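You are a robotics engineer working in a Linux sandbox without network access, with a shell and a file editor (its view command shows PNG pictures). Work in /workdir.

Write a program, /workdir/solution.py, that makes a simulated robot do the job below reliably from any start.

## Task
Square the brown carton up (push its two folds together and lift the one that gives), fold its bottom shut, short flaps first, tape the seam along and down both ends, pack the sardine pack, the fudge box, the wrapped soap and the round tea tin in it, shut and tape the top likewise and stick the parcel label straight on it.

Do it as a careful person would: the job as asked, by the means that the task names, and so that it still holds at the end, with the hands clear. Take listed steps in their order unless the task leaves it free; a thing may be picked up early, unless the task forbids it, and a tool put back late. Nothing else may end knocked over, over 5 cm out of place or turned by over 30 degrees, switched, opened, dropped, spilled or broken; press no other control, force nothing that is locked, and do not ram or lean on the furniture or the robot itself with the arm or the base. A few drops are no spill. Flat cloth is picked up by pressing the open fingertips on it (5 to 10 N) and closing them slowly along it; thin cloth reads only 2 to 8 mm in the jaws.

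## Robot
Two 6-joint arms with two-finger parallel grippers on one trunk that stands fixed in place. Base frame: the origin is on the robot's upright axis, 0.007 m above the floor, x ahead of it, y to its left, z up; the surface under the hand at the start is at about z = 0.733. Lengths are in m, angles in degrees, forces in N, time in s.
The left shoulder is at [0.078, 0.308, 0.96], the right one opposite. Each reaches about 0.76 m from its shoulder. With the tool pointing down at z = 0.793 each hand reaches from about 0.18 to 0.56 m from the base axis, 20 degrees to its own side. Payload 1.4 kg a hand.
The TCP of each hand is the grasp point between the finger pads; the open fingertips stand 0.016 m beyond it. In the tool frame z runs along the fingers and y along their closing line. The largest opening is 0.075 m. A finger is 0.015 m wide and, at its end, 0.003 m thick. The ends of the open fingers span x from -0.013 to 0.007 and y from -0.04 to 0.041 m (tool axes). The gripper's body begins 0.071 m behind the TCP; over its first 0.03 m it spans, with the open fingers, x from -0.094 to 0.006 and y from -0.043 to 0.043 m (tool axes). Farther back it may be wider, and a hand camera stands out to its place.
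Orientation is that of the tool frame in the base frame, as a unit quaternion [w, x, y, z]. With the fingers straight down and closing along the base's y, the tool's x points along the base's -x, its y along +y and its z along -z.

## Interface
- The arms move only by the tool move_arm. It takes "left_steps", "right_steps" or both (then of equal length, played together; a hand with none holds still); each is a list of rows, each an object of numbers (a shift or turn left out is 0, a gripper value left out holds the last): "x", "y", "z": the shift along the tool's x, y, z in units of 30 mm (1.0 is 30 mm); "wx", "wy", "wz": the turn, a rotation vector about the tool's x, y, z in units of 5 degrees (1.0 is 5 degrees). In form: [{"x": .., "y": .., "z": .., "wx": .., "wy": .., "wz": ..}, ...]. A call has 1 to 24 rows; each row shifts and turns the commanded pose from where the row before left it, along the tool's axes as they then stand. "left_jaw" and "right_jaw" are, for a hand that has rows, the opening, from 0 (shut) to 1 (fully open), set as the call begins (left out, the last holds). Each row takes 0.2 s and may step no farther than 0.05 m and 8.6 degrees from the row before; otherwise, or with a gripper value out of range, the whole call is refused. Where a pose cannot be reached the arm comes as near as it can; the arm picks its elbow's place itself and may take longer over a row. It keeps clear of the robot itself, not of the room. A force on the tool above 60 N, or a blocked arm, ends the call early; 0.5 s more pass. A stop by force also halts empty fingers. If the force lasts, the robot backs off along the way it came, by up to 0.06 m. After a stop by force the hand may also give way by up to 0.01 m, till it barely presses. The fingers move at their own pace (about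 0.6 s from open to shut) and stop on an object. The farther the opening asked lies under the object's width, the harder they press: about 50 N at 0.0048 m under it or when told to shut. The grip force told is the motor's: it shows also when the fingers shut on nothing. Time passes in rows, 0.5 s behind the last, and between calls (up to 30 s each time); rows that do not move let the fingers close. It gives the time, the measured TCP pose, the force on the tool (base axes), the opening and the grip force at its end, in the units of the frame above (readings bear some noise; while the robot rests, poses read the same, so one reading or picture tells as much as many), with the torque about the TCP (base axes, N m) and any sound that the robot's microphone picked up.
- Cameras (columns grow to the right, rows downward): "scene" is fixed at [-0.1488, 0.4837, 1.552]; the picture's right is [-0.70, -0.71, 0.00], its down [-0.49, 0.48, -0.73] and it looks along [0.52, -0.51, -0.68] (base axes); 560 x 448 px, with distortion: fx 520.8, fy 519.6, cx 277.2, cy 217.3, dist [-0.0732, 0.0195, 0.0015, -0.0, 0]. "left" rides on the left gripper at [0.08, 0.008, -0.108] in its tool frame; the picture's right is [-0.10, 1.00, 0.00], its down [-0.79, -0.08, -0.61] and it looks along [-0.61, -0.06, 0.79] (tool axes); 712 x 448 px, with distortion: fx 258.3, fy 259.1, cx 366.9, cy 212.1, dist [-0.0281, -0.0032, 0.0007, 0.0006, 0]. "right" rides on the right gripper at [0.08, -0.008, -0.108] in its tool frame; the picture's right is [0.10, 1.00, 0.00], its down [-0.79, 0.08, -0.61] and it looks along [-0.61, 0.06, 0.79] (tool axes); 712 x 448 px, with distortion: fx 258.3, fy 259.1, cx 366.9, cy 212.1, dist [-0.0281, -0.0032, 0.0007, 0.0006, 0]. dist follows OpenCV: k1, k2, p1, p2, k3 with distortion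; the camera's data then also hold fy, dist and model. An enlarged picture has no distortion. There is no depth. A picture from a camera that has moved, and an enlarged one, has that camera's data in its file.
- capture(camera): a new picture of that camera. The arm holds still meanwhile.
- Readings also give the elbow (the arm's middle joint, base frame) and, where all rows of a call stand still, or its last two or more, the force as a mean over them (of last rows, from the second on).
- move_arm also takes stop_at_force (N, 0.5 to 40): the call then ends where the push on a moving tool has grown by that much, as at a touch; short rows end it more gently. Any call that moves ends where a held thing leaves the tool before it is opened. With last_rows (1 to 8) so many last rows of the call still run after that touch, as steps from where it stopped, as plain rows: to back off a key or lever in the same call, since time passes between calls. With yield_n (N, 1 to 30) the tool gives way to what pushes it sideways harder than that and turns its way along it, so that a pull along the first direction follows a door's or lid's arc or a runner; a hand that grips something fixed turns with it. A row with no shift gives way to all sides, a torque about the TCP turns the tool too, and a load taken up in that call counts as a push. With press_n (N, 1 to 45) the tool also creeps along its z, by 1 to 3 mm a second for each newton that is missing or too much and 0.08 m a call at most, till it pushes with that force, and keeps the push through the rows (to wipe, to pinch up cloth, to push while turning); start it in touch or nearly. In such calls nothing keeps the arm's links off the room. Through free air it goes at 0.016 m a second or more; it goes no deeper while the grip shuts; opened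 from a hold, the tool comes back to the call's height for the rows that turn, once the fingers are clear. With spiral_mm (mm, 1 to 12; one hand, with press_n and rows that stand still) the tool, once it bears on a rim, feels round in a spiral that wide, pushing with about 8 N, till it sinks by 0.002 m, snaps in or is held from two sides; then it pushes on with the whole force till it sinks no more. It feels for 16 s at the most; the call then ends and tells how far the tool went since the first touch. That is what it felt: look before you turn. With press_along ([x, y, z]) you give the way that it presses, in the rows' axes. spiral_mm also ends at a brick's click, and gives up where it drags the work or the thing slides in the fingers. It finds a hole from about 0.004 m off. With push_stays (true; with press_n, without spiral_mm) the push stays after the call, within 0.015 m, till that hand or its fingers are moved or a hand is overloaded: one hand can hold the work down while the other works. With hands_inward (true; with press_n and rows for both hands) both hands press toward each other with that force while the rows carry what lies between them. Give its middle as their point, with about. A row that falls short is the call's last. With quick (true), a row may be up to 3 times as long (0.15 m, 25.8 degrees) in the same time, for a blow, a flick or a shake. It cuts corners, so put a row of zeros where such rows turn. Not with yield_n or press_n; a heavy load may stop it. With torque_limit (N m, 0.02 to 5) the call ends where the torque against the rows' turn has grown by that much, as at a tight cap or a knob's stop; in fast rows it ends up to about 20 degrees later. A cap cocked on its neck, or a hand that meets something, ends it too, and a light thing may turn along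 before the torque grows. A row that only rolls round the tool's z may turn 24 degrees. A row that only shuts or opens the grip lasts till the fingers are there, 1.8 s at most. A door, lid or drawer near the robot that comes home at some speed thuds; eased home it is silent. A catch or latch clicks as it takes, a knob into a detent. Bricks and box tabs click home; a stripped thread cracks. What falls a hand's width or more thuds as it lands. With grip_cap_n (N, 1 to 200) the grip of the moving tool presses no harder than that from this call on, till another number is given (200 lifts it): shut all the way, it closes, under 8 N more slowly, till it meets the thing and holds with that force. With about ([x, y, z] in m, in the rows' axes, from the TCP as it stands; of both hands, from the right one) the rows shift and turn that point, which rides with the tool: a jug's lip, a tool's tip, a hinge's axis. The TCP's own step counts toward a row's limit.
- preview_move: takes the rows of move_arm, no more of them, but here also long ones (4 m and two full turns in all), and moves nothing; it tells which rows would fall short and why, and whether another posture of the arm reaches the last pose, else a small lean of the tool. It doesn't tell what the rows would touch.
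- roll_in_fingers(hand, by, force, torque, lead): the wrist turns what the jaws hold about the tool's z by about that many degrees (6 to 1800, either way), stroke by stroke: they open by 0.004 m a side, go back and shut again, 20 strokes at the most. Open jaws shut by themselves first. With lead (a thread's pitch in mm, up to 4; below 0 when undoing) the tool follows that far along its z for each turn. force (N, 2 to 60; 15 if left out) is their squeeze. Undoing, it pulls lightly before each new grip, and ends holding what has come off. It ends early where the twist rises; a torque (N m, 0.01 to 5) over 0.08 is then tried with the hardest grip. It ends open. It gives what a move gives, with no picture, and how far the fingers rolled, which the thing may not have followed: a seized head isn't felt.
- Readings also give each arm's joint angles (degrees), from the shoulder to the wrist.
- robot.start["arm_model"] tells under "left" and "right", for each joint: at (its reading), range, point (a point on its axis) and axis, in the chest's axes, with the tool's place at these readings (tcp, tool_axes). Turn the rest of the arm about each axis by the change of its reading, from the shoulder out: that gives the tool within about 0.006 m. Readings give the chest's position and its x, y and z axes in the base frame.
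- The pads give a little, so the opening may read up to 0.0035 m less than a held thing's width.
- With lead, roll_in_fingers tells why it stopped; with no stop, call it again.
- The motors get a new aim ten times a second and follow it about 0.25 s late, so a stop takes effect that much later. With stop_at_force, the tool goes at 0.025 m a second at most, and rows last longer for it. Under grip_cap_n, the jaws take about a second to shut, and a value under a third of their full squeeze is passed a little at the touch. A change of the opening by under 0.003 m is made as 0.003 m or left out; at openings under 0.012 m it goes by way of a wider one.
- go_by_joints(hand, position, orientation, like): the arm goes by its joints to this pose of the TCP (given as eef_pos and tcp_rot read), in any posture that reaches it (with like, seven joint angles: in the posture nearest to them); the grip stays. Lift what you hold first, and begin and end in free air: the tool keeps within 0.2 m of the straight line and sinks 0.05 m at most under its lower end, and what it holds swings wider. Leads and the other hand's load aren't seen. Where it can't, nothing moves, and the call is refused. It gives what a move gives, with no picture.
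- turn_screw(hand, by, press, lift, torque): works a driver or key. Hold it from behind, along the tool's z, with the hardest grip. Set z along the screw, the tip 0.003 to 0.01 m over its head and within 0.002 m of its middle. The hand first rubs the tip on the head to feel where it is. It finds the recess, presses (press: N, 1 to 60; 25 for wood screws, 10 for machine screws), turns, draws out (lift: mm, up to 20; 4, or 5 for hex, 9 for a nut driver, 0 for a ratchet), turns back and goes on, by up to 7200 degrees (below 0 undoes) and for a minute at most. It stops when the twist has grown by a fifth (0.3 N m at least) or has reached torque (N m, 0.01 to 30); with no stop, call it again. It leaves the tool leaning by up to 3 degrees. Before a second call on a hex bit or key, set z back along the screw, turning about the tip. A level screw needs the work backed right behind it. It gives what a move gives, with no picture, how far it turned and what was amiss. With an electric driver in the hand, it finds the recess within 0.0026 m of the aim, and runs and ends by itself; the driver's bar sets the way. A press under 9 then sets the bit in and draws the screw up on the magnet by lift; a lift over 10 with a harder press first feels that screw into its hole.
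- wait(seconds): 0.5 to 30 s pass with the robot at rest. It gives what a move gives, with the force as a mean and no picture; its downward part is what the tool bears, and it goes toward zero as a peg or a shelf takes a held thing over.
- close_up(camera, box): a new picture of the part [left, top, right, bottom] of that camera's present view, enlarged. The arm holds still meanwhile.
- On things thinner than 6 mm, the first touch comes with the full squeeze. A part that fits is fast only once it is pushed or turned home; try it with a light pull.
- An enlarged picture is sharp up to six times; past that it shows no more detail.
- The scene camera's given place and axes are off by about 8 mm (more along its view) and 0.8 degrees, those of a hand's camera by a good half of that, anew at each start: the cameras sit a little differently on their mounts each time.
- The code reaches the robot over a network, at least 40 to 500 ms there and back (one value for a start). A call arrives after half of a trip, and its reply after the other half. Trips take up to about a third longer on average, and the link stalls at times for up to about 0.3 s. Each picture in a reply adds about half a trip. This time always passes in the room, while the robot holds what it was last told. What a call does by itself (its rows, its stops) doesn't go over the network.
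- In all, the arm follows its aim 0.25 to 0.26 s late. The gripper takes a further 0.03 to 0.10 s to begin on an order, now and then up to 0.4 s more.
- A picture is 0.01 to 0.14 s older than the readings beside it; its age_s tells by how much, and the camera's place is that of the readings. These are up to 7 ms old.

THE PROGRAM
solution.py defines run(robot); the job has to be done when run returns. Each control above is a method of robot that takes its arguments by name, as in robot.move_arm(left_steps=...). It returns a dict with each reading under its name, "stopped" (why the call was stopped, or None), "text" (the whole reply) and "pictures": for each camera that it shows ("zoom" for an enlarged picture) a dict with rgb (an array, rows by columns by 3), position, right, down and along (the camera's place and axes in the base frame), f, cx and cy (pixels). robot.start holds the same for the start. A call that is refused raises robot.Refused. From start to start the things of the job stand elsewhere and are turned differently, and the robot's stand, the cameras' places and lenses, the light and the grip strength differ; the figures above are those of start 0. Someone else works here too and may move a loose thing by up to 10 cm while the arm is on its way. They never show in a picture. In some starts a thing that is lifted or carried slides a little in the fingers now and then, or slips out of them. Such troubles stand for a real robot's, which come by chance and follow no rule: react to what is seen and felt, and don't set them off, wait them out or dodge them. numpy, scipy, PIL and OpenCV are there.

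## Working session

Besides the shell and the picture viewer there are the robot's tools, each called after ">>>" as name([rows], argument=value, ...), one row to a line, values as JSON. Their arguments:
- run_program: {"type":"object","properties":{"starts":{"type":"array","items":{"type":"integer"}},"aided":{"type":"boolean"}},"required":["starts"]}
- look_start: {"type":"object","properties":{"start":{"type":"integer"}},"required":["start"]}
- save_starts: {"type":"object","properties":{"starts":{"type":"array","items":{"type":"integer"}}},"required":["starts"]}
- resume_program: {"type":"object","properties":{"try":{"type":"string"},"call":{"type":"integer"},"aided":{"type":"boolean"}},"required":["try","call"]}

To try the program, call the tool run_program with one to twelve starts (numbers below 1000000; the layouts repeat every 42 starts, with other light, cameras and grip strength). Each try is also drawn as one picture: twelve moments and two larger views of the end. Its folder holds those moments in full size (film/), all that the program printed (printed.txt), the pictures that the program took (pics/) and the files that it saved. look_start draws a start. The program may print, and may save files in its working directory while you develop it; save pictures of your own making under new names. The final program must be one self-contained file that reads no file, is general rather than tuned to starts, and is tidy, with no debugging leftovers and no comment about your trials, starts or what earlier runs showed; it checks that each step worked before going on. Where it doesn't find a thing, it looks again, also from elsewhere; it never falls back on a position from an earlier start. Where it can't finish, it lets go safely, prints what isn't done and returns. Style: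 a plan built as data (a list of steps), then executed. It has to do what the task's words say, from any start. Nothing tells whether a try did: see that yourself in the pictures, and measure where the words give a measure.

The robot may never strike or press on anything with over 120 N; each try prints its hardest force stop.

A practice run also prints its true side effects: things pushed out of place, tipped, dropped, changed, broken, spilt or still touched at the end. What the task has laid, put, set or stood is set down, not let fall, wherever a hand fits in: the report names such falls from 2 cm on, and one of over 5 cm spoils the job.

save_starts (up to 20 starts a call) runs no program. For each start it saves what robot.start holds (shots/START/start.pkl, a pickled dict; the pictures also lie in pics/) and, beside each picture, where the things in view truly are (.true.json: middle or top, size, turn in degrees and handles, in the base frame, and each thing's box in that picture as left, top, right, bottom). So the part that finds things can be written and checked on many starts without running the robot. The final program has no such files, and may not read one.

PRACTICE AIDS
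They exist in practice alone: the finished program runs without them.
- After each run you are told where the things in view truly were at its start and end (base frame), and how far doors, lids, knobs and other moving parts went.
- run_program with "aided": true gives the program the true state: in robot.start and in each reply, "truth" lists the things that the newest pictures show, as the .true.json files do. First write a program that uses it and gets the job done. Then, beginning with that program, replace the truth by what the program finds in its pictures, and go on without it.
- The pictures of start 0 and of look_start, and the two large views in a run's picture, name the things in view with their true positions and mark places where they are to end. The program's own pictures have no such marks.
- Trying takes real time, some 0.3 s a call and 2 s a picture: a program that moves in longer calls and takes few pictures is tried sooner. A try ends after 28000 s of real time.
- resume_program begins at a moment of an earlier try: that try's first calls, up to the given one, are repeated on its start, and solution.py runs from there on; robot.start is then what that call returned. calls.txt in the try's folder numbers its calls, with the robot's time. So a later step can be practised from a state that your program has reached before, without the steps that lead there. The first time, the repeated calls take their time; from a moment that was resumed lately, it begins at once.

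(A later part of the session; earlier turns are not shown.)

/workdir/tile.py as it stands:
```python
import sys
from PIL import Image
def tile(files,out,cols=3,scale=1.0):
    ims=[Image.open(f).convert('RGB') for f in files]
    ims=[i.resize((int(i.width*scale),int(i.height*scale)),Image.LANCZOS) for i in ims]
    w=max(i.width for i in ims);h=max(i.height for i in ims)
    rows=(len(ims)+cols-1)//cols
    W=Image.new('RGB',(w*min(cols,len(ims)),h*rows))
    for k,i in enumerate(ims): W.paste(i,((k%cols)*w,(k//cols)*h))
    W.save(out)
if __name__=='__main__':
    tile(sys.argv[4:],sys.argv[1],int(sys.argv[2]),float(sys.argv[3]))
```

```bash
cd /workdir && cat src/plan.py src/tp.py dry.py L.sh
```

```text
"""development planner on top of Dev"""
from dev import *
from body import *
def shortfall(d,k,Q,boxes,touch=(),opening=None,held=(),other=True):
    """how badly each joint vector lacks clearance (0 good, 1 touching)"""
    if opening is None: opening=d.last[k+'_grip_width']
    P,r=arm_balls(k,Q,opening,held)
    H=hand_balls(opening); far=np.ones(len(r)); far[:len(H)]=0.016-H[:,2]
    want=np.clip(0.3*far,0.002,0.025)
    bad=((1-(P[...,2]-r-d.zt)/want)*(far>0.01)).max(-1)
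    for b in list(boxes)+TRUNK: bad=np.maximum(bad,(1-(box_distance(P,b)-r)/0.025).max(-1))
    for b in touch: bad=np.maximum(bad,((1-(box_distance(P,b)-r)/want)*(far>0.01)).max(-1))
    if other is not False:
        o=SIDES[k=='left']; qo=d.q(o) if other is True else inverse(o,other)[0]
        Po,ro=arm_balls(o,qo,d.last[o+'_grip_width'],getattr(d,'held',{}).get(o,())); m=r>0.006; mo=ro>0.006
        D=np.linalg.norm(P[...,m,None,:]-Po[mo],axis=-1)-r[m,None]-ro[mo]
        bad=np.maximum(bad,1-D.min((-1,-2))/0.03)
    return np.maximum(bad,0)
def choose(d,k,pts,boxes,touch,turns=ANY_TURN,prefer=0,o=TIP,near=0.02,**kw):
    """one orientation for a fingertip stroke; touch = list (per point) of boxes"""
    cost=np.zeros(len(turns))+prefer; Q=[]; M=[]
    for p in pts:
        q,m=inverse(k,pose(p-turns@o,turns)); Q.append(q); M.append(m)
    m=np.min(M,0); cost+=np.maximum(0,1-m/20)**2*2+10*(m<2)+near*((Q[0]-d.q(k))**2).sum(-1)
    ix=np.argsort(cost)[:min(900,max(20,(m>0).sum()))]
    bad=np.max([shortfall(d,k,q[ix],boxes,t,**kw) for q,t in zip(Q,touch)],0)
    j=np.argmin(cost[ix]+3*bad**2); i=ix[j]
    log('   choose',k,'margin',m[i].round(),'bad',bad[j].round(2),'z',turns[i][:,2].round(2),'x',turns[i][:,0].round(2),'q',np.degrees(Q[0][i]).round())
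    return turns[i]
def route(d,k,T,boxes,touch=(),**kw):
    a,b=inverse(k,d.cmd[k])[0],inverse(k,T)[0]; rng=np.random.default_rng(0)
    ends=shortfall(d,k,np.array([a,b]),boxes,touch,**kw)
    u=np.linspace(0,1,25)[:,None]
    allow=np.maximum(ends[0]*np.clip(1.3-4*u[:,0],0,1),ends[1]*np.clip(1.3-4*(1-u[:,0]),0,1))
    def paths(V): return a+u*(b-a)+3*u*(1-u)**2*V[:,None,0]+3*u*u*(1-u)*V[:,None,1]
    def cost(V):
        Q=paths(V); bad=np.maximum(shortfall(d,k,Q,boxes,touch,**kw)-allow,0)
        lim=np.maximum(0,np.maximum(LOW[k]-Q,Q-HIGH[k])).sum((1,2))+np.maximum(0,np.abs(Q[...,4])-max(1.3,abs(a[4]),abs(b[4]))).sum(1)+np.maximum(0,np.radians(-70)-Q[...,2]).sum(1)
        return (bad**2).sum(1)*5+20*lim,np.linalg.norm(np.diff(Q,axis=1)*[1,1,1,.5,.5,.3],axis=2).sum(1)
    best=np.zeros((2,6))
    if cost(best[None])[0][0]>0.05:
        for it,s in enumerate((1,0.7,1,0.5,0.5,0.3,0.2,0.1)):
            V=best*rng.uniform(0.6,1,(80,1,1))+rng.normal(size=(80,2,6))*s*rng.uniform(0.2,1,(80,1,1)); V[0]=best
            c,l=cost(V); i=np.argmin(c+l); best=V[i]
            if c[i]<0.05 and it>2: break
        if c[i]>0.3: log('   route',k,'cost',c[i].round(2),l[i].round(2),ends.round(2))
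    u=np.linspace(0,1,101)[:,None]; Q=paths(best[None])[0]; F=forward(k,Q)
    step=[max(g[0]/0.04,g[1]/8,np.abs(q1-q0).max()/0.2) for g,q0,q1 in zip(map(gap,F,F[1:]),Q,Q[1:])]; s=np.r_[0,np.cumsum(step)]
    u=np.interp(np.linspace(0,s[-1],int(s[-1]*1.02)+2)[1:],s,u[:,0])[:,None]
    return list(forward(k,paths(best[None])[0]))
def go(d,k,T,boxes,touch=(),jaw=None,**kw):
    if jaw is not None: kw['opening']=max(jaw*0.075,d.last[k+'_grip_width'])
    return d.rows({k:route(d,k,T,list(boxes)+list(touch),**kw)},**({} if jaw is None else {k+'_jaw':jaw}))
def carton(d):
    """true pose, corner and flap angles"""
    T=d.T; ws=[(T[w+' wall']['n'],T[w+' wall']['now'] if w!='back' else 180-T[w+' wall']['now']) for w in ('left','right','back') if w+' wall' in T]
    corner=max(ws)[1]; flaps={(w,e):T[f'{w} {e} flap']['now'] for w in WALLS for e in ENDS if f'{w} {e} flap' in T}
    P=carton_plates(np.eye(4),corner,flaps); A=[];B=[];n=[]
    for k,(M,h) in P.items():
        name='brown carton' if k=='front' else k+' wall' if isinstance(k,str) else f'{k[0]} {k[1]} flap'
        if name in T: A.append(M[:3,3]);B.append(T[name]['centre']);n.append(T[name]['n'])
    m=np.array(n)==max(n); A=np.array(A)[m];B=np.array(B)[m]
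    R=Rotation.align_vectors(B-B.mean(0),A-A.mean(0))[0].as_matrix()
    return pose(B.mean(0)-R@A.mean(0),R),corner,flaps
def state(d,tag=''):
    B,c,f=carton(d)
    log(d.n,tag,'t',round(d.last['time']),'B',((B[:3,3]-[0,0,d.zt])*1000).round(),'x',B[:3,0].round(2),'z',B[:3,2].round(2),'corner',c,'bot',[round(f.get((w,'bottom'),0)) for w in WALLS],'top',[round(f.get((w,'top'),0)) for w in WALLS])
    return B,c,f
def things(d,skip=()):
    return [(pose(t['centre'],rot(Z,t['yaw'])),np.array(t['size'])/2) for n,t in d.T.items() if 'centre' in t and 'size' in t and n!='brown carton' and not any(s in n for s in skip)]
def plates(*a): return list(carton_plates(*a).values())
def track(d,k,cands,boxes,touch,prefer=None,start=0.02,**kw):
    """one pose per waypoint out of the candidates, by dynamic programming"""
    prev=d.q(k)[None]; total=np.zeros(1); back=[]; keep=[]; info=[]
    for i,(T,t) in enumerate(zip(cands,touch)):
        q,m=inverse(k,T); c=np.maximum(0,1-m/20)**2*2+10*(m<2)+(0 if prefer is None else prefer[i])
        ix=np.argsort(c)[:min(700,max(5,(m>0).sum()))]; q=q[ix]; bad=shortfall(d,k,q,boxes,t,**kw)
        D=(q*q).sum(1)[:,None]+(prev*prev).sum(1)-2*q@prev.T
        D=total+D*(3 if i else start); back.append(D.argmin(1)); total=D.min(1)+c[ix]+3*bad**2; prev=q; keep.append(T[ix]); info.append(np.c_[m[ix],bad])
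    j=total.argmin(); out=[]; I=[]
    for b,T,f in zip(back[::-1],keep[::-1],info[::-1]): out.insert(0,T[j]); I.insert(0,f[j]); j=b[j]
    I=np.array(I); log('   track',k,'margins',I[:,0].round(),'bad',I[:,1].round(1),'z',out[0][:3,2].round(2),out[-1][:3,2].round(2))
    return out
def lathe(d,Bs,driver,wall,at=(0,0,0),opening=0.075,corner=90,flaps=None,boxes=()):
    """poses for both hands; wall = unit vector (carton frame) of the left hand's wall"""
    n=np.array(wall,float); half=abs(n@[LENGTH,WIDTH,0])/2+0.002; spread=np.cross(Z,n); out={}
    touch=[plates(B,corner,flaps) for B in Bs]
    for k in SIDES:
        m=n*SIGN[k]; p=m*half+at
        if k==driver:
            R=np.concatenate([axes(-m,y=s*spread)@rot(Y,np.arange(-66,67,3)) for s in (1,-1)])
            out[k]=track(d,k,[B@pose(p-R@TIP,R) for B in Bs],boxes,touch,opening=opening,other=False)
        else:
            out[k]=track(d,k,[pose(apply(B,p)-ANY_TURN@TIP,ANY_TURN) for B in Bs],boxes,touch,prefer=[2*(1+ANY_TURN[:,:,2]@(B[:3,:3]@m))**2 for B in Bs],opening=0,other=False,start=0.3)
    return out
def pinch(F,lean,sgn,depth=0.02,off=0):
    return F@pose([off,0,FLAP/2-depth],rot(Y,lean)@axes(-Z,y=sgn*Y))
def cam_mount(k):
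    s=SIGN[k]; return pose([0.08,0.008*s,-0.108],axes([-.61,-.06*s,.79],x=[-.1*s,1,0]))
def view(d,k,eye,at,off=15,boxes=(),**kw):
    """tool pose whose camera is at eye and sees 'at' off degrees above the picture's middle"""
    R=axes(np.array(at)-eye,X)@rot(Z,np.arange(0,360,5))@rot(X,-off)
    T=pose(eye,R)@inv(cam_mount(k)); q,m=inverse(k,T)
    i=np.argmax(np.minimum(m,20)-30*shortfall(d,k,q,boxes,**kw)**2-0.5*np.abs(q[:,5])); log('   view',k,m[i].round(),np.degrees(q[i]).round()); return T[i]
def rigid(d,k,Bs,G,boxes,touch,prefer=0,near=0.02,quiet=False,**kw):
    """best of the grips G (object frame) for object poses Bs"""
    q,m=inverse(k,np.array(Bs)[:,None]@G); mm=m.min(0)
    cost=prefer+np.maximum(0,1-mm/20)**2*2+10*(mm<2)+near*((q[0]-d.q(k))**2).sum(-1)
    ix=np.argsort(cost)[:min(400,max(5,(mm>0).sum()))]
    bad=np.array([shortfall(d,k,q[i,ix],boxes,touch[i],**kw) for i in range(len(Bs))])
    c=cost[ix]+3*bad.max(0)**2; j=np.argmin(c); i=ix[j]
    if not quiet: log('   rigid',k,'m',m[:,i].round(),'bad',bad[:,j].round(1),'q',np.degrees(q[0,i]).round(),np.degrees(q[-1,i]).round(),'p',apply(G[i],TIP).round(3),'z',G[i][:3,2].round(2),'y',G[i][:3,1].round(2))
    return (G[i],c[j],mm[i]) if quiet else G[i]
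def wall_grips(k,ats=((0,0,0),)):
    m=SIGN[k]*X; inc=np.r_[np.arange(-55,56,5)]
    R=(axes(-m,y=Y)@rot(Z,np.arange(0,360,10)))[:,None]@rot(Y,inc); R=R.reshape(-1,3,3)
    return np.concatenate([pose(m*(LENGTH/2+0.002)+np.array(a)-R@TIP,R) for a in ats])
def flap_grips(end,walls=WALLS,depth=0.012):
    P=carton_plates(np.eye(4))
    return np.array([pinch(P[w,end][0],lean,s,depth,off) for w in walls for lean in range(-70,71,10) for s in (1,-1) for off in np.linspace(-1,1,5)*(P[w,end][1][0]-0.035)])
def best(d,k,Ts,boxes,touch,openings,prefer=0,near=0.0,free=(),others=None,**kw):
    """Ts[waypoint,candidate]; at waypoints in 'free' the touch boxes count as full obstacles"""
    q,m=inverse(k,np.array(Ts)); mm=m.min(0)
    cost=prefer+np.maximum(0,1-mm/20)**2*2+10*(mm<2)+near*((q[0]-d.q(k))**2).sum(-1)
    ix=np.argsort(cost)[:min(400,max(5,(mm>0).sum()))]
    bad=np.array([shortfall(d,k,q[i,ix],boxes+touch[i]*(i in free),touch[i]*(i not in free),opening=openings[i],**(kw if others is None else dict(kw,other=others[i]))) for i in range(len(q))])
    c=cost[ix]+3*bad.max(0)**2; j=np.argmin(c); i=ix[j]
    return c[j],i,m[:,i].round(),bad[:,j].round(1),np.degrees(q[:,i]).round()
def stand_plan(d,k,B,goal,W,c=90,wall='back',b0=-25):
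    key=(wall,'bottom'); zt=d.zt
    par=[(lean,s,off) for lean in range(-60,61,10) for s in (1,-1) for off in (-.05,-.025,0,.025,.05)]
    G=np.array([pinch(np.eye(4),l,s,0.018,o) for l,s,o in par])
    Bs=[B]+[pose([*blend(B,goal,min(1,a/45))[:2,3],zt+h],blend(B,goal,a/90)[:3,:3]) for a,h in ((20,.135),(45,.17),(70,.17),(90,.15),(90,.134))]
    Ps=[carton_plates(b,c,{key:a*b0}) for b,a in zip(Bs,(1,.8,.6,.3,0,0))]
    T=[P[key][0]@G for P in Ps]; P0=carton_plates(B,c)
    T0=pose((P0[key][0]@G)[:,:3,3],T[0][:,:3,:3]); pre=pose(-0.045*B[:3,2])@T0@pose(-0.025*Z)
    Ts=np.array([pre,T0]+T)
    r=best(d,k,Ts,W,[list(P0.values())]*2+[[p for n,p in P.items() if n!=key] for P in Ps],[.075,.075]+[.004]*6,prefer=np.array([abs(p[2])*3+(p[0]/100)**2 for p in par]),free=(0,),other=False)
    return r+(par[r[1]],Ts[:,r[1]])
def relocate(d,goal,end='bottom'):
    B,c,f=carton(d); P=carton_plates(np.eye(4),c,f); opts=[]
    for w in ('left','right'):
        G=np.array([pinch(P[w,end][0],l,s,0.022) for l in range(-40,41,10) for s in (1,-1)])
        for k in SIDES:
            Bs=[B,B,pose(0.015*Z)@B,pose(0.015*Z)@goal,goal,goal]; Ts=np.array([b@G for b in Bs]); Ts[[0,-1]]=pose(0.03*Z)@Ts[[0,-1]]@pose(-0.035*Z)
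            r=best(d,k,Ts,d.W,[[p for n,p in carton_plates(b,c,f).items() if n!=(w,end)] for b in Bs],[.06]*6,near=0.01); opts.append((r[0],k,w,r[2],r[3],Ts[:,r[1]]))
    o=min(opts,key=lambda o:o[0]); log('relocate',o[:5]); k=o[1]; T=o[5]
    go(d,k,T[0],d.W,plates(B,c,f),jaw=0.9); jsettle(d,k,T[0],1); d.move(**{k:T[1]}); d.jaw(k,0,2)
    d.move(**{k:list(T[2:5])}); d.jaw(k,0.9,2); d.move(**{k:T[5]}); state(d,'relocated')
def on_flap(B,c,key,a,r=0.06,off=0.0,out=0.002):
    F=carton_plates(B,c,{key:a})[key][0]; return apply(F,[off,out,r-FLAP/2]),F[:3,1]
def touching(plate,p,R,opening=0.0):
    """tool poses with the tip over p, backed off along the plate's normal till the hand just touches it"""
    F,half=plate; H=hand_balls(opening); T=pose(p-R@TIP,R)
    L=(H[:,:3]@np.swapaxes(R,-1,-2)+T[...,None,:3,3]-F[:3,3])@F[:3,:3]
    over=(np.abs(L[...,0])<half[0]+0.004)&(np.abs(L[...,2])<half[2]+0.006)
    back=np.where(over,half[1]+H[:,3]-L[...,1],0).max(-1)
    T[...,:3,3]+=back[...,None]*F[:3,1]
    return T,back
def face(P,key,way):
    F,h=P[key]; return (F if way>0 else F@pose(R=rot(Z,180))),h
def fold_plan(d,k,B,c,key,states,way,r=0.062,offs=(0,),turns=ANY_TURN,opening=0.0,prefer=0,**kw):
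    """states: flap dicts along the stroke; first returned pose is the approach"""
    R=np.concatenate([turns]*len(offs)); off=np.repeat(offs,len(turns)); Ts=[]; backs=[]; touch=[]
    for f in states:
        P=carton_plates(B,c,f); F,h=face(P,key,way)
        T,b=touching((F,h),apply(F,[0,0.002,r-FLAP/2])+off[:,None]*F[:3,0]*np.sign(F[1,0]+1e-9),R,opening)
        if not Ts: Ts.append(pose(0.03*F[:3,1])@T); touch.append(list(P.values()))
        Ts.append(T); backs.append(b); touch.append([p for n,p in P.items() if n!=key])
    res=best(d,k,Ts,d.W,touch,[opening]*len(Ts),prefer=(np.max(backs,0)/0.02)**2+np.abs(off)*2+np.tile(prefer+np.zeros(len(turns)),len(offs)),near=0.005,**kw); i=res[1]
    log('   fold',k,key,res[0].round(2),res[2],res[3],'z',R[i][:,2].round(2),'x',R[i][:,0].round(2),'off',off[i],'back',(np.array(backs)[:,i]*1000).round(),res[4][0])
    return np.array(Ts)[:,i],res[0]
def servo(d,goals,cap=0.07,**kw):
    """move on, keeping what the command leads the hand by"""
    C={}
    for k,T in goals.items():
        lead=inverse(k,d.cmd[k])[0]-d.q(k); g=gap(d.cmd[k],d.pose(k))[0]
        C[k]=forward(k,np.clip(inverse(k,T)[0]+lead*min(1,cap/max(g,1e-6)),LOW[k],HIGH[k]))
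    return d.move(**C,**kw)
def swing(d,walls,end,A,way,B=None,hold=0,stay=False):
    b,c,f=carton(d); B=b if B is None else B
    S=[{**f,**{(w,end):(f[w,end] if a is None else a) for w in walls}} for a in [None]+list(A)]; opts=[]
    for ws in ([walls,walls[::-1]] if 'back' in walls else [sorted(walls,key=lambda w:-carton_plates(B)[w][0][1,3])]):
        lean=lambda k:2*np.maximum(0,0.45+SIGN[k]*ANY_TURN[:,1,2])**2*('back' in walls)*5
        L,c1=fold_plan(d,'left',B,c,(ws[0],end),S,way,other=False,prefer=lean('left'),offs=(0.01,) if 'back' in walls else (0,))
        R,c2=fold_plan(d,'right',B,c,(ws[1],end),S,way,others=L,prefer=lean('right'),offs=(-0.01,) if 'back' in walls else (0,))
        opts.append((c1+c2,ws,dict(left=L,right=R)))
    _,ws,H=min(opts,key=lambda o:o[0]); d.H=H
    for k in SIDES:
        go(d,k,pose(0.045*Z)@H[k][0],d.W,plates(B,c,f),jaw=0)
    d.move(**{k:H[k][0] for k in SIDES}); state(d,'near')
    for i,a in enumerate([0]+list(A)):
        servo(d,{k:H[k][i+1] for k in SIDES},v=0.1); state(d,a); log('      felt',felt(d,'left').round(),felt(d,'right').round(),'err',[((d.pose(k)-H[k][i+1])[:3,3]*1000).round() for k in SIDES])
    servo(d,{k:H[k][-1] for k in SIDES},v=0.1)
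    if hold: d.call('wait',seconds=hold); d.save()
    state(d,'held')
    if stay: return
    j=max(1,len(A)-1)
    d.move(**{k:[H[k][j],pose(0.06*Z)@H[k][j]] for k in SIDES},v=0.1); state(d,'free')
from plan import *
class Taper:
    def __init__(s,d,B=None,end=-1):
        s.d=d; B=carton(d)[0] if B is None else B; s.GT=d.GT; s.RO=inv(s.GT)[:3,3]; s.COM=apply(inv(s.GT),[-0.115,0.045,0])
        s.t=unit(B[:3,0]*[1,1,0]); s.l=np.cross(Z,s.t); s.top=apply(B,[0,0,0.0545*end]); s.off=np.zeros(3)
    def at(s,u,h,al,F=(0,0)): return loads('right',pose(s.top+s.off+u*s.t+h*Z,rot(s.l,-al)@axes(s.l,-Z))@s.GT,[(4*Z,s.COM),(F[0]*s.t+F[1]*Z,s.RO)])
    def mv(s,u,h,al,F=(0,0),v=0.08,**k):
        d=s.d; d.move(right=s.at(u,h,al,F),v=v,**k); s.tell((u,h,al,F))
    def tell(s,tag):
        d=s.d; p=apply(d.pose('right'),s.RO)-s.top; G=d.pose('right')@inv(s.GT); f=felt(d,'right',s.RO); A=np.array([s.t,s.l,Z])
        g=d.T['blue tape gun']; e=np.array(g['centre'])-apply(G,[-.1405,.0495,0]); e2=np.array(g.get('handles',[[0,0,0]])[0])-apply(G,[-.234,.0326,0])
        log(tag,'roller',(A@p*1000).round(),'al',round(math.degrees(math.atan2(G[:3,0]@s.t,-G[2,0]))),'F',(A@f).round(1),'true+',(A@(2.5*e-1.5*e2)*1000).round(),'box',(A@(apply(carton(d)[0],[0,0,-.0545])-s.top)*1000).round())
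def putback(d,look=True):
    g=pickle.load(open('/workdir/runs/034_start9/st131.pkl','rb'))['T']['blue tape gun']
    G=pose(g['centre'],rot(Z,g['yaw']))@pose([0.1405,-0.0495,0])
    GT=d.GT; T=G@pose([-.195,.031,0],rot(Z,3))@pose([.195,-.031,0])@GT; COM=apply(inv(GT),[-0.115,0.045,0])
    L=lambda h,w=5:loads('right',pose(h*Z)@T,[(w*Z,COM)])
    d.move(right=L(0.08),joint=True); d.move(right=L(0.0,2),v=0.05); d.move(right=L(0.0,0),v=0.05); d.jaw('right',0.7,3); d.move(right=L(0.08,0))
    B,c,f=carton(d); p=apply(B,[-0.122,0,-0.02]); W=d.W
    go(d,'right',view(d,'right',p-0.16*B[:3,0]+0.12*Z-0.04*B[:3,1],p,boxes=W+plates(B,c,f)),W,plates(B,c,f)); d.cap('right')
def squeeze(d,Bs,F=12,op=0.075,ats=((0,0,0.015),)):
    B,c,f=carton(d); G={}; touch=[plates(b,c,f) for b in Bs]
    for k in SIDES: G[k]=rigid(d,k,Bs,wall_grips(k,ats),d.W,touch,opening=op,other=False,prefer=1.0*(1+SIGN[k]*wall_grips(k,ats)[:,0,2]))
    out=lambda b,k,s:b@pose(SIGN[k]*s*X)@G[k]
    for k in SIDES: go(d,k,out(B,k,0.05),d.W,plates(B,c,f),jaw=op/0.075); jsettle(d,k,out(B,k,0.02),2)
    servo(d,{k:out(B,k,-0.002) for k in SIDES}); state(d,'touch')
    P=lambda b:{k:push(k,b@G[k],-SIGN[k]*F*b[:3,0]) for k in SIDES}
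    for b in Bs:
        d.move(**P(b),v=0.08,w=25); Bn=state(d)[0]; log('    want',(b[:3,3]*1000).round(),b[:3,2].round(2),'tips',[(apply(inv(Bn)@d.pose(k),TIP)*1000).round() for k in SIDES],[felt(d,k).round() for k in SIDES])
    d.move(**{k:[out(Bs[-1],k,0),out(Bs[-1],k,0.04)] for k in SIDES},v=0.06); state(d,'free')
def roll(d,B,goal,n=6,lift=0.02):
    Bs=[B]
    for u in np.linspace(0,1,n+1):
        b=blend(B,goal,u); low=apply(b,[[0,y,z] for y in (-.09,.09) for z in (-.055,.136)])[:,2].min(); b[2,3]+=d.zt+lift-low; Bs.append(b)
    return Bs+[pose(-lift*Z)@b]
def hang(d,at,path,F=9):
    """path: list of (shift of the pivot, yaw)"""
    B,c,f=carton(d); R={}; p0=apply(B,[0,*at]); ax=B[:3,0]
    pt=lambda k,s,y,o=0:p0+s+rot(Z,y)@ax*SIGN[k]*(0.124+o)
    for k in SIDES:
        R[k]=choose(d,k,[pt(k,s,y) for s,y in path],d.W,[plates(pose(p0+s,rot(Z,y))@pose(-p0)@B,c,f) for s,y in path],prefer=2*(0.7+SIGN[k]*ANY_TURN[:,:,2]@ax)**2)
        go(d,k,tip(pt(k,0,0,0.05),R[k]),d.W,plates(B,c,f),jaw=0); jsettle(d,k,tip(pt(k,0,0,0.02),R[k]),2)
    servo(d,{k:tip(pt(k,0,0),R[k]) for k in SIDES}); state(d,'touch')
    for s,y in path:
        d.move(**{k:push(k,tip(pt(k,s,y),R[k]),-SIGN[k]*F*rot(Z,y)@ax) for k in SIDES},v=0.05); Bn=state(d)[0]
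        log('     tips',[(apply(inv(Bn)@d.pose(k),TIP)*1000).round() for k in SIDES],[felt(d,k).round() for k in SIDES])
    d.move(**{k:[tip(pt(k,s,y,o),R[k]) for o in (0,0.04)] for k in SIDES},v=0.06); state(d,'free')
"""dry-run solution.py against an ideal robot: only reach is checked"""
import sys,os,pickle,json; sys.path.insert(0,'/workdir/src'); sys.path.insert(0,'/workdir')
import dev; from dev import *
st=pickle.load(open(f'/workdir/shots/{sys.argv[1]}/start.pkl','rb'))
st['truth']=[t for c in ('scene','left','right') for t in json.load(open(f'/workdir/shots/{sys.argv[1]}/pics/000_{c}.true.json'))['things']]
class Fake: start=st
os.makedirs('/tmp/dry',exist_ok=True); os.chdir('/tmp/dry'); open('log.txt','w')
oi=Dev.__init__
def init(s,robot,state=None):
    if state: robot.start={}
    oi(s,robot,state)
Dev.__init__=init
def call(s,name,**k):
    s.n+=1
    for h in SIDES:
        T=s.cmd[h]; x,y,z,w=Rotation.from_matrix(T[:3,:3]).as_quat(); q=np.degrees(inverse(h,T)[0]); g=-SIGN[h]
        s.last[h+'_eef_pos']=T[:3,3]; s.last[h+'_tcp_rot']=[w,x,y,z]; s.last[h+'_joint angles']=[g*q[0],q[1],0,q[2]+90,q[3],90-g*q[4],g*q[5]]
    return dict(stopped=None,text='',pictures=dict(st['pictures'],zoom=st['pictures']['scene']))
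Dev.call=call; Dev.save=lambda s:0; Dev.keep=lambda s,p,n:p
import solution; solution.run(Fake())
print('dry:',[l.strip() for l in open('log.txt') if 'REACH' in l])
#!/bin/bash
# show log of the last run and tile its shots: L.sh cols scale pattern
R=$(ls -d /workdir/runs/* | sort -V | tail -1); echo $R; cat $R/log.txt 2>/dev/null | cut -c1-${W:-260}; tail -5 $R/printed.txt 2>/dev/null| cut -c1-300
rm -f /workdir/v/a.png; F=$(ls $R/s[0-9]*${3}*.png 2>/dev/null | sort -V)
[ -n "$F" ] && python3 /workdir/tile.py /workdir/v/a.png ${1:-3} ${2:-1} $F && echo $F | sed "s#$R/##g"
```

```bash
cd /workdir && ls runs/045_start9 | head -50; python3 - <<'E'
import pickle,glob
f=sorted(glob.glob('runs/045_start9/s0*_left.pkl'))[0]
D=pickle.load(open(f,'rb'))
print({k:(v if k!='rgb' else v.shape) for k,v in D['pic'].items()})
print({k:v for k,v in D['last'].items() if k not in('truth',)})
for k,v in D['T'].items(): print(k,v)
E
python3 tile.py v/a.png 4 0.6 $(ls runs/045_start9/s0*_left.png | head -8) $(ls runs/045_start9/s*_right.png | head -8)
```

```text
calls.txt
film
film.png
log.txt
pics
printed.txt
s002_scene.pkl
s002_scene.png
s003_zscene.pkl
s003_zscene.png
s005_left.pkl
s005_left.png
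s007_left.pkl
s007_left.png
s009_left.pkl
s009_left.png
s011_left.pkl
s011_left.png
s013_left.pkl
s013_left.png
s015_left.pkl
s015_left.png
s017_left.pkl
s017_left.png
s019_left.pkl
s019_left.png
s021_left.pkl
s021_left.png
s023_left.pkl
s023_left.png
s025_left.pkl
s025_left.png
s027_left.pkl
s027_left.png
s029_left.pkl
s029_left.png
s031_left.pkl
s031_left.png
s033_left.pkl
s033_left.png
s035_left.pkl
s035_left.png
s037_left.pkl
s037_left.png
s039_left.pkl
s039_left.png
s041_left.pkl
s041_left.png
s043_left.pkl
s043_left.png
{'position': array([0.1946, 0.223 , 0.9897]), 'right': array([-0.5167,  0.5559, -0.6513]), 'down': array([0.5368, 0.8029, 0.2594]), 'along': array([ 0.667 , -0.2156, -0.7132]), 'f': 258.3, 'cx': 366.9, 'cy': 212.1, 'fy': 259.1, 'dist': array([-0.0281, -0.0032,  0.0007,  0.0006,  0.    ]), 'model': 'radial', 'age_s': 0.032, 'rgb': (448, 712, 3)}
{'stopped': None, 'text': "time: 8.6\nleft_eef_pos: [0.2804, 0.1925, 0.8913]\nleft_tcp_rot: [-0.031, -0.331, 0.87, -0.365]\nleft_contact_force: [0.6, 1.6, 3.0]\nleft_moment: [0.14, 0.02, 0.01]\nleft_grip_width: 0.0749\nleft_gripper_force: 0.0\nleft_joint angles: [-6.6, -1.8, 0.0, 142.3, 31.0, 47.7, 38.3]\nleft_elbow: [0.0721, 0.3011, 1.224]\nright_eef_pos: [0.1508, -0.4524, 1.0966]\nright_tcp_rot: [0.261, 0.481, 0.824, -0.146]\nright_contact_force: [3.0, 1.0, 4.9]\nright_moment: [0.1, 0.0, -0.11]\nright_grip_width: 0.0749\nright_gripper_force: 0.1\nright_joint angles: [-59.5, -35.0, 0.0, 104.3, 75.9, 90.1, 1.1]\nright_elbow: [-0.007, -0.187, 1.1759]\nleft joints allow a turn about the tool's z of: [170.0, -80.0]\nchest position: [-0.0, -0.0002, 0.96]\nchest axes: [[1.0, 0.0, 0.0], [0.0, 1.0, 0.0], [0.0, 0.0, 1.0]]", 'time': 8.6, 'left_eef_pos': [0.2804, 0.1925, 0.8913], 'left_tcp_rot': [-0.031, -0.331, 0.87,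 -0.365], 'left_contact_force': [0.6, 1.6, 3.0], 'left_moment': [0.14, 0.02, 0.01], 'left_grip_width': 0.0749, 'left_gripper_force': 0.0, 'left_joint angles': [-6.6, -1.8, 0.0, 142.3, 31.0, 47.7, 38.3], 'left_elbow': [0.0721, 0.3011, 1.224], 'right_eef_pos': [0.1508, -0.4524, 1.0966], 'right_tcp_rot': [0.261, 0.481, 0.824, -0.146], 'right_contact_force': [3.0, 1.0, 4.9], 'right_moment': [0.1, 0.0, -0.11], 'right_grip_width': 0.0749, 'right_gripper_force': 0.1, 'right_joint angles': [-59.5, -35.0, 0.0, 104.3, 75.9, 90.1, 1.1], 'right_elbow': [-0.007, -0.187, 1.1759], "left joints allow a turn about the tool's z of": [170.0, -80.0], 'chest position': [-0.0, -0.0002, 0.96], 'chest axes': [[1.0, 0.0, 0.0], [0.0, 1.0, 0.0], [0.0, 0.0, 1.0]]}
brown carton {'name': 'brown carton', 'centre': [0.442, -0.023, 0.742], 'size': [0.24, 0.101, 0.004], 'yaw': -98.0, 'tilt': 0, 'foot_top_z': [0.74, 0.744], 'n': 5}
sardine pack {'name': 'sardine pack', 'centre': [0.343, 0.222, 0.754], 'size': [0.104, 0.056, 0.028], 'yaw': -174.0, 'tilt': 0, 'foot_top_z': [0.74, 0.768], 'n': 5}
inside {'name': 'brown carton inside', 'top': [0.398, -0.016, 0.829], 'size': [0.228, 0.158], 'yaw': -98.0, 'n': 5}
fudge box {'name': 'fudge box', 'centre': [0.32, 0.341, 0.76], 'size': [0.093, 0.045, 0.039], 'yaw': 26.0, 'tilt': 0, 'foot_top_z': [0.74, 0.779], 'n': 5}
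wrapped soap {'name': 'wrapped soap', 'centre': [0.438, 0.256, 0.755], 'size': [0.078, 0.049, 0.03], 'yaw': -89.0, 'tilt': 0, 'foot_top_z': [0.74, 0.77], 'n': 5}
round tea tin {'name': 'round tea tin', 'centre': [0.519, 0.308, 0.76], 'size': [0.054, 0.054, 0.04], 'yaw': -158.0, 'tilt': 0, 'foot_top_z': [0.74, 0.78], 'n': 5}
parcel label {'name': 'parcel label', 'centre': [0.58, 0.167, 0.815], 'size': [0.076, 0.114, 0.0], 'yaw': -56.0, 'tilt': 0, 'foot_top_z': [0.815, 0.816], 'n': 5}
front bottom flap {'name': 'brown carton front bottom flap', 'centre': [0.349, -0.01, 0.742], 'handles': [[0.32, 0.034, 0.742]], 'moves': 'turns', 'axis': [0.14, 0.99, 0.0], 'pivot': [0.392, -0.016, 0.742], 'now': 0.0, 'shut_open': [90.0, 0.0], 'n': 5}
left bottom flap {'name': 'brown carton left bottom flap', 'centre': [0.358, 0.025, 0.749], 'handles': [[0.32, 0.002, 0.75]], 'moves': 'turns', 'axis': [-0.14, -0.99, 0.03], 'pivot': [0.401, 0.019, 0.749], 'now': 0.0, 'shut_open': [90.0, 0.0], 'n': 5}
back bottom flap {'name': 'brown carton back bottom flap', 'centre': [0.325, -0.178, 0.752], 'handles': [[0.286, -0.212, 0.752]], 'moves': 'turns', 'axis': [-0.14, -0.99, 0.0], 'pivot': [0.368, -0.184, 0.752], 'now': 0.0, 'shut_open': [90.0, 0.0], 'n': 5}
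right bottom flap {'name': 'brown carton right bottom flap', 'centre': [0.324, -0.213, 0.745], 'handles': [[0.294, -0.181, 0.744]], 'moves': 'turns', 'axis': [0.14, 0.99, -0.03], 'pivot': [0.367, -0.219, 0.745], 'now': -0.0, 'shut_open': [90.0, 0.0], 'n': 5}
left wall {'name': 'brown carton left wall', 'centre': [0.447, 0.012, 0.749], 'moves': 'turns', 'axis': [-0.99, 0.14, 0.0], 'pivot': [0.435, -0.072, 0.75], 'now': 2.0, 'shut_open': [90.0, 0.0], 'n': 5}
back wall {'name': 'brown carton back wall', 'centre': [0.418, -0.191, 0.752], 'moves': 'turns', 'axis': [-0.99, 0.14, 0.0], 'pivot': [0.402, -0.31, 0.75], 'now': 178.0, 'shut_open': [90.0, 0.0], 'n': 5}
right wall {'name': 'brown carton right wall', 'centre': [0.413, -0.226, 0.745], 'moves': 'turns', 'axis': [-0.99, 0.14, 0.0], 'pivot': [0.425, -0.141, 0.744], 'now': 2.0, 'shut_open': [90.0, 0.0], 'n': 0}
label feeder {'name': 'label feeder', 'centre': [0.601, 0.181, 0.778], 'size': [0.12, 0.118, 0.075], 'yaw': -56.0, 'tilt': 0, 'foot_top_z': [0.74, 0.815], 'n': 5}
front top flap {'name': 'brown carton front top flap', 'centre': [0.535, -0.036, 0.742], 'handles': [[0.569, -0.04, 0.742]], 'moves': 'turns', 'axis': [-0.14, -0.99, 0.0], 'pivot': [0.492, -0.03, 0.742], 'now': 0.0, 'shut_open': [90.0, 0.0], 'n': 5}
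left top flap {'name': 'brown carton left top flap', 'centre': [0.536, 0.0, 0.749], 'handles': [[0.57, -0.005, 0.749]], 'moves': 'turns', 'axis': [0.14, 0.99, -0.03], 'pivot': [0.493, 0.006, 0.749], 'now': 0.0, 'shut_open': [90.0, 0.0], 'n': 5}
```

View /workdir/v/a.png

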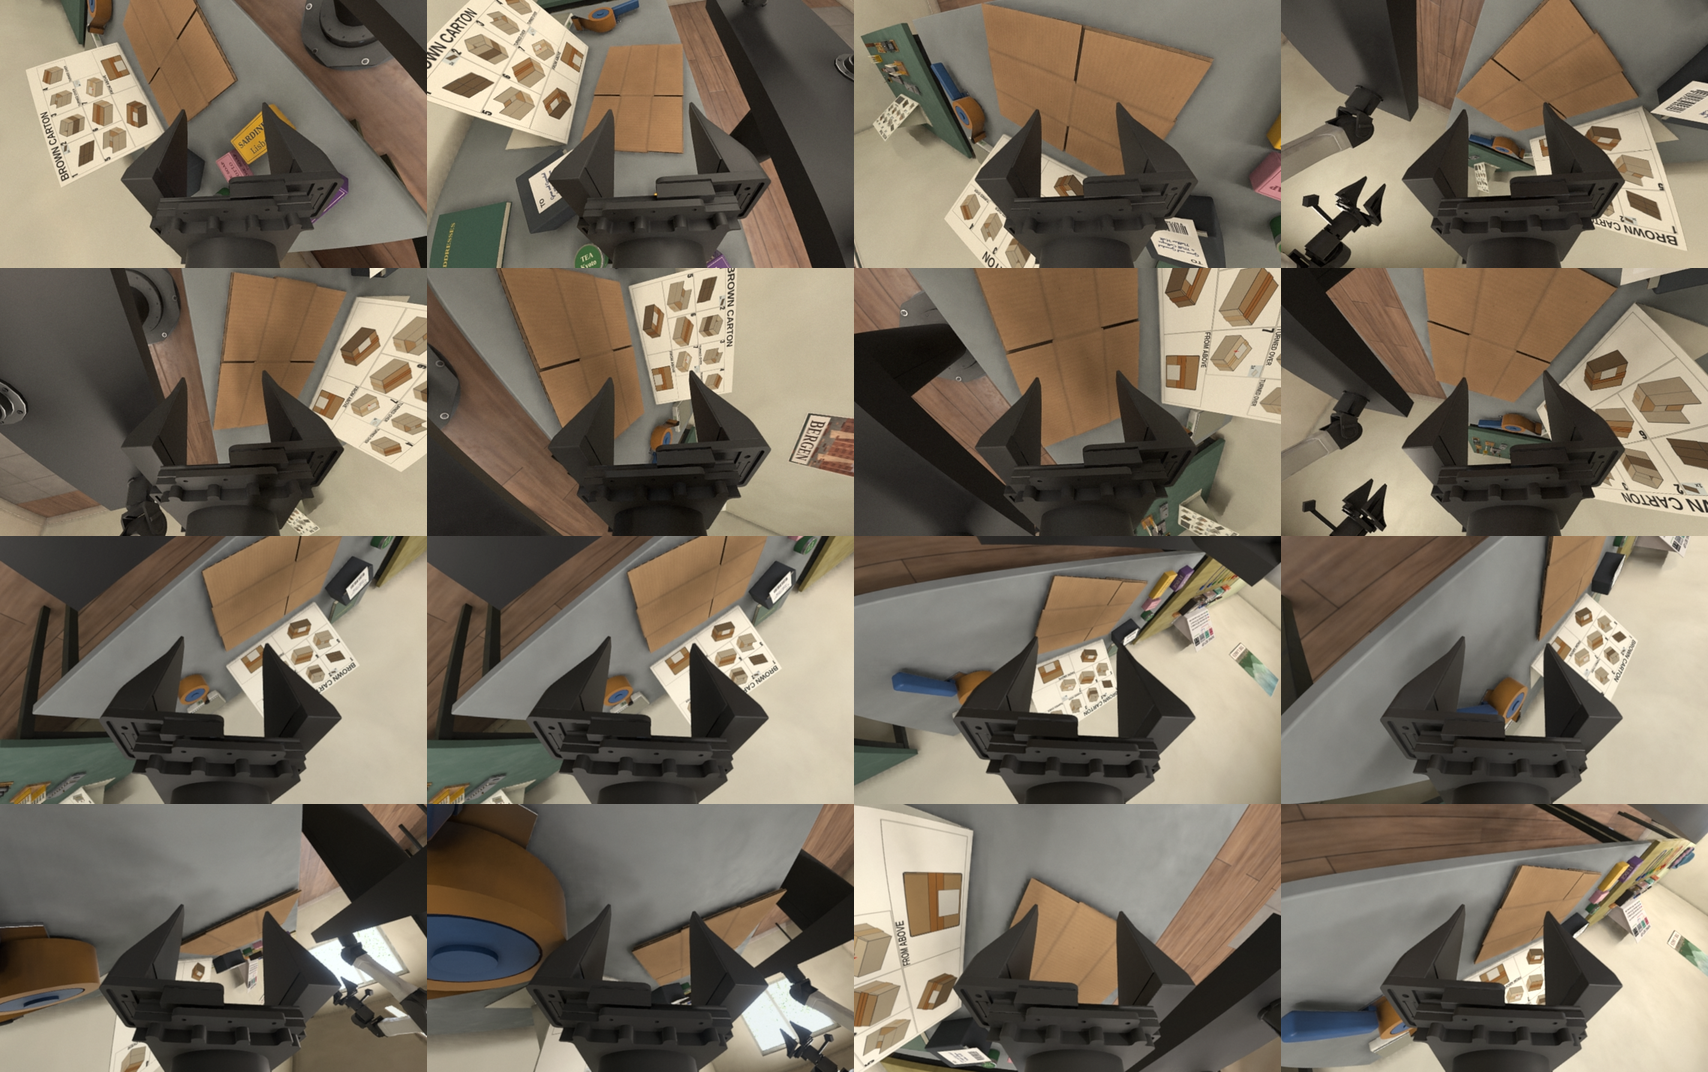

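```bash
cd /workdir && ls runs/045_start9/pics | head -5; python3 -c "
import cv2,numpy,scipy,sys;print(cv2.__version__,numpy.__version__,scipy.__version__,sys.version,hasattr(cv2,'SIFT_create'))"; python3 tile.py v/a.png 5 0.62 $(for i in $(seq 0 19); do echo shots/$i/pics/000_scene.png; done); python3 tile.py v/b.png 2 1.3 runs/045_start9/s003_zscene.png runs/045_start16/s003_zscene.png runs/045_start9/s009_left.png runs/045_start16/s009_left.png
```

```text
000_left.json
000_left.png
000_right.json
000_right.png
000_scene.json
4.12.0 2.3.5 1.16.1 3.13.15 (main, Aug  5 2026, 12:25:43) [GCC 15.3.0] True
```

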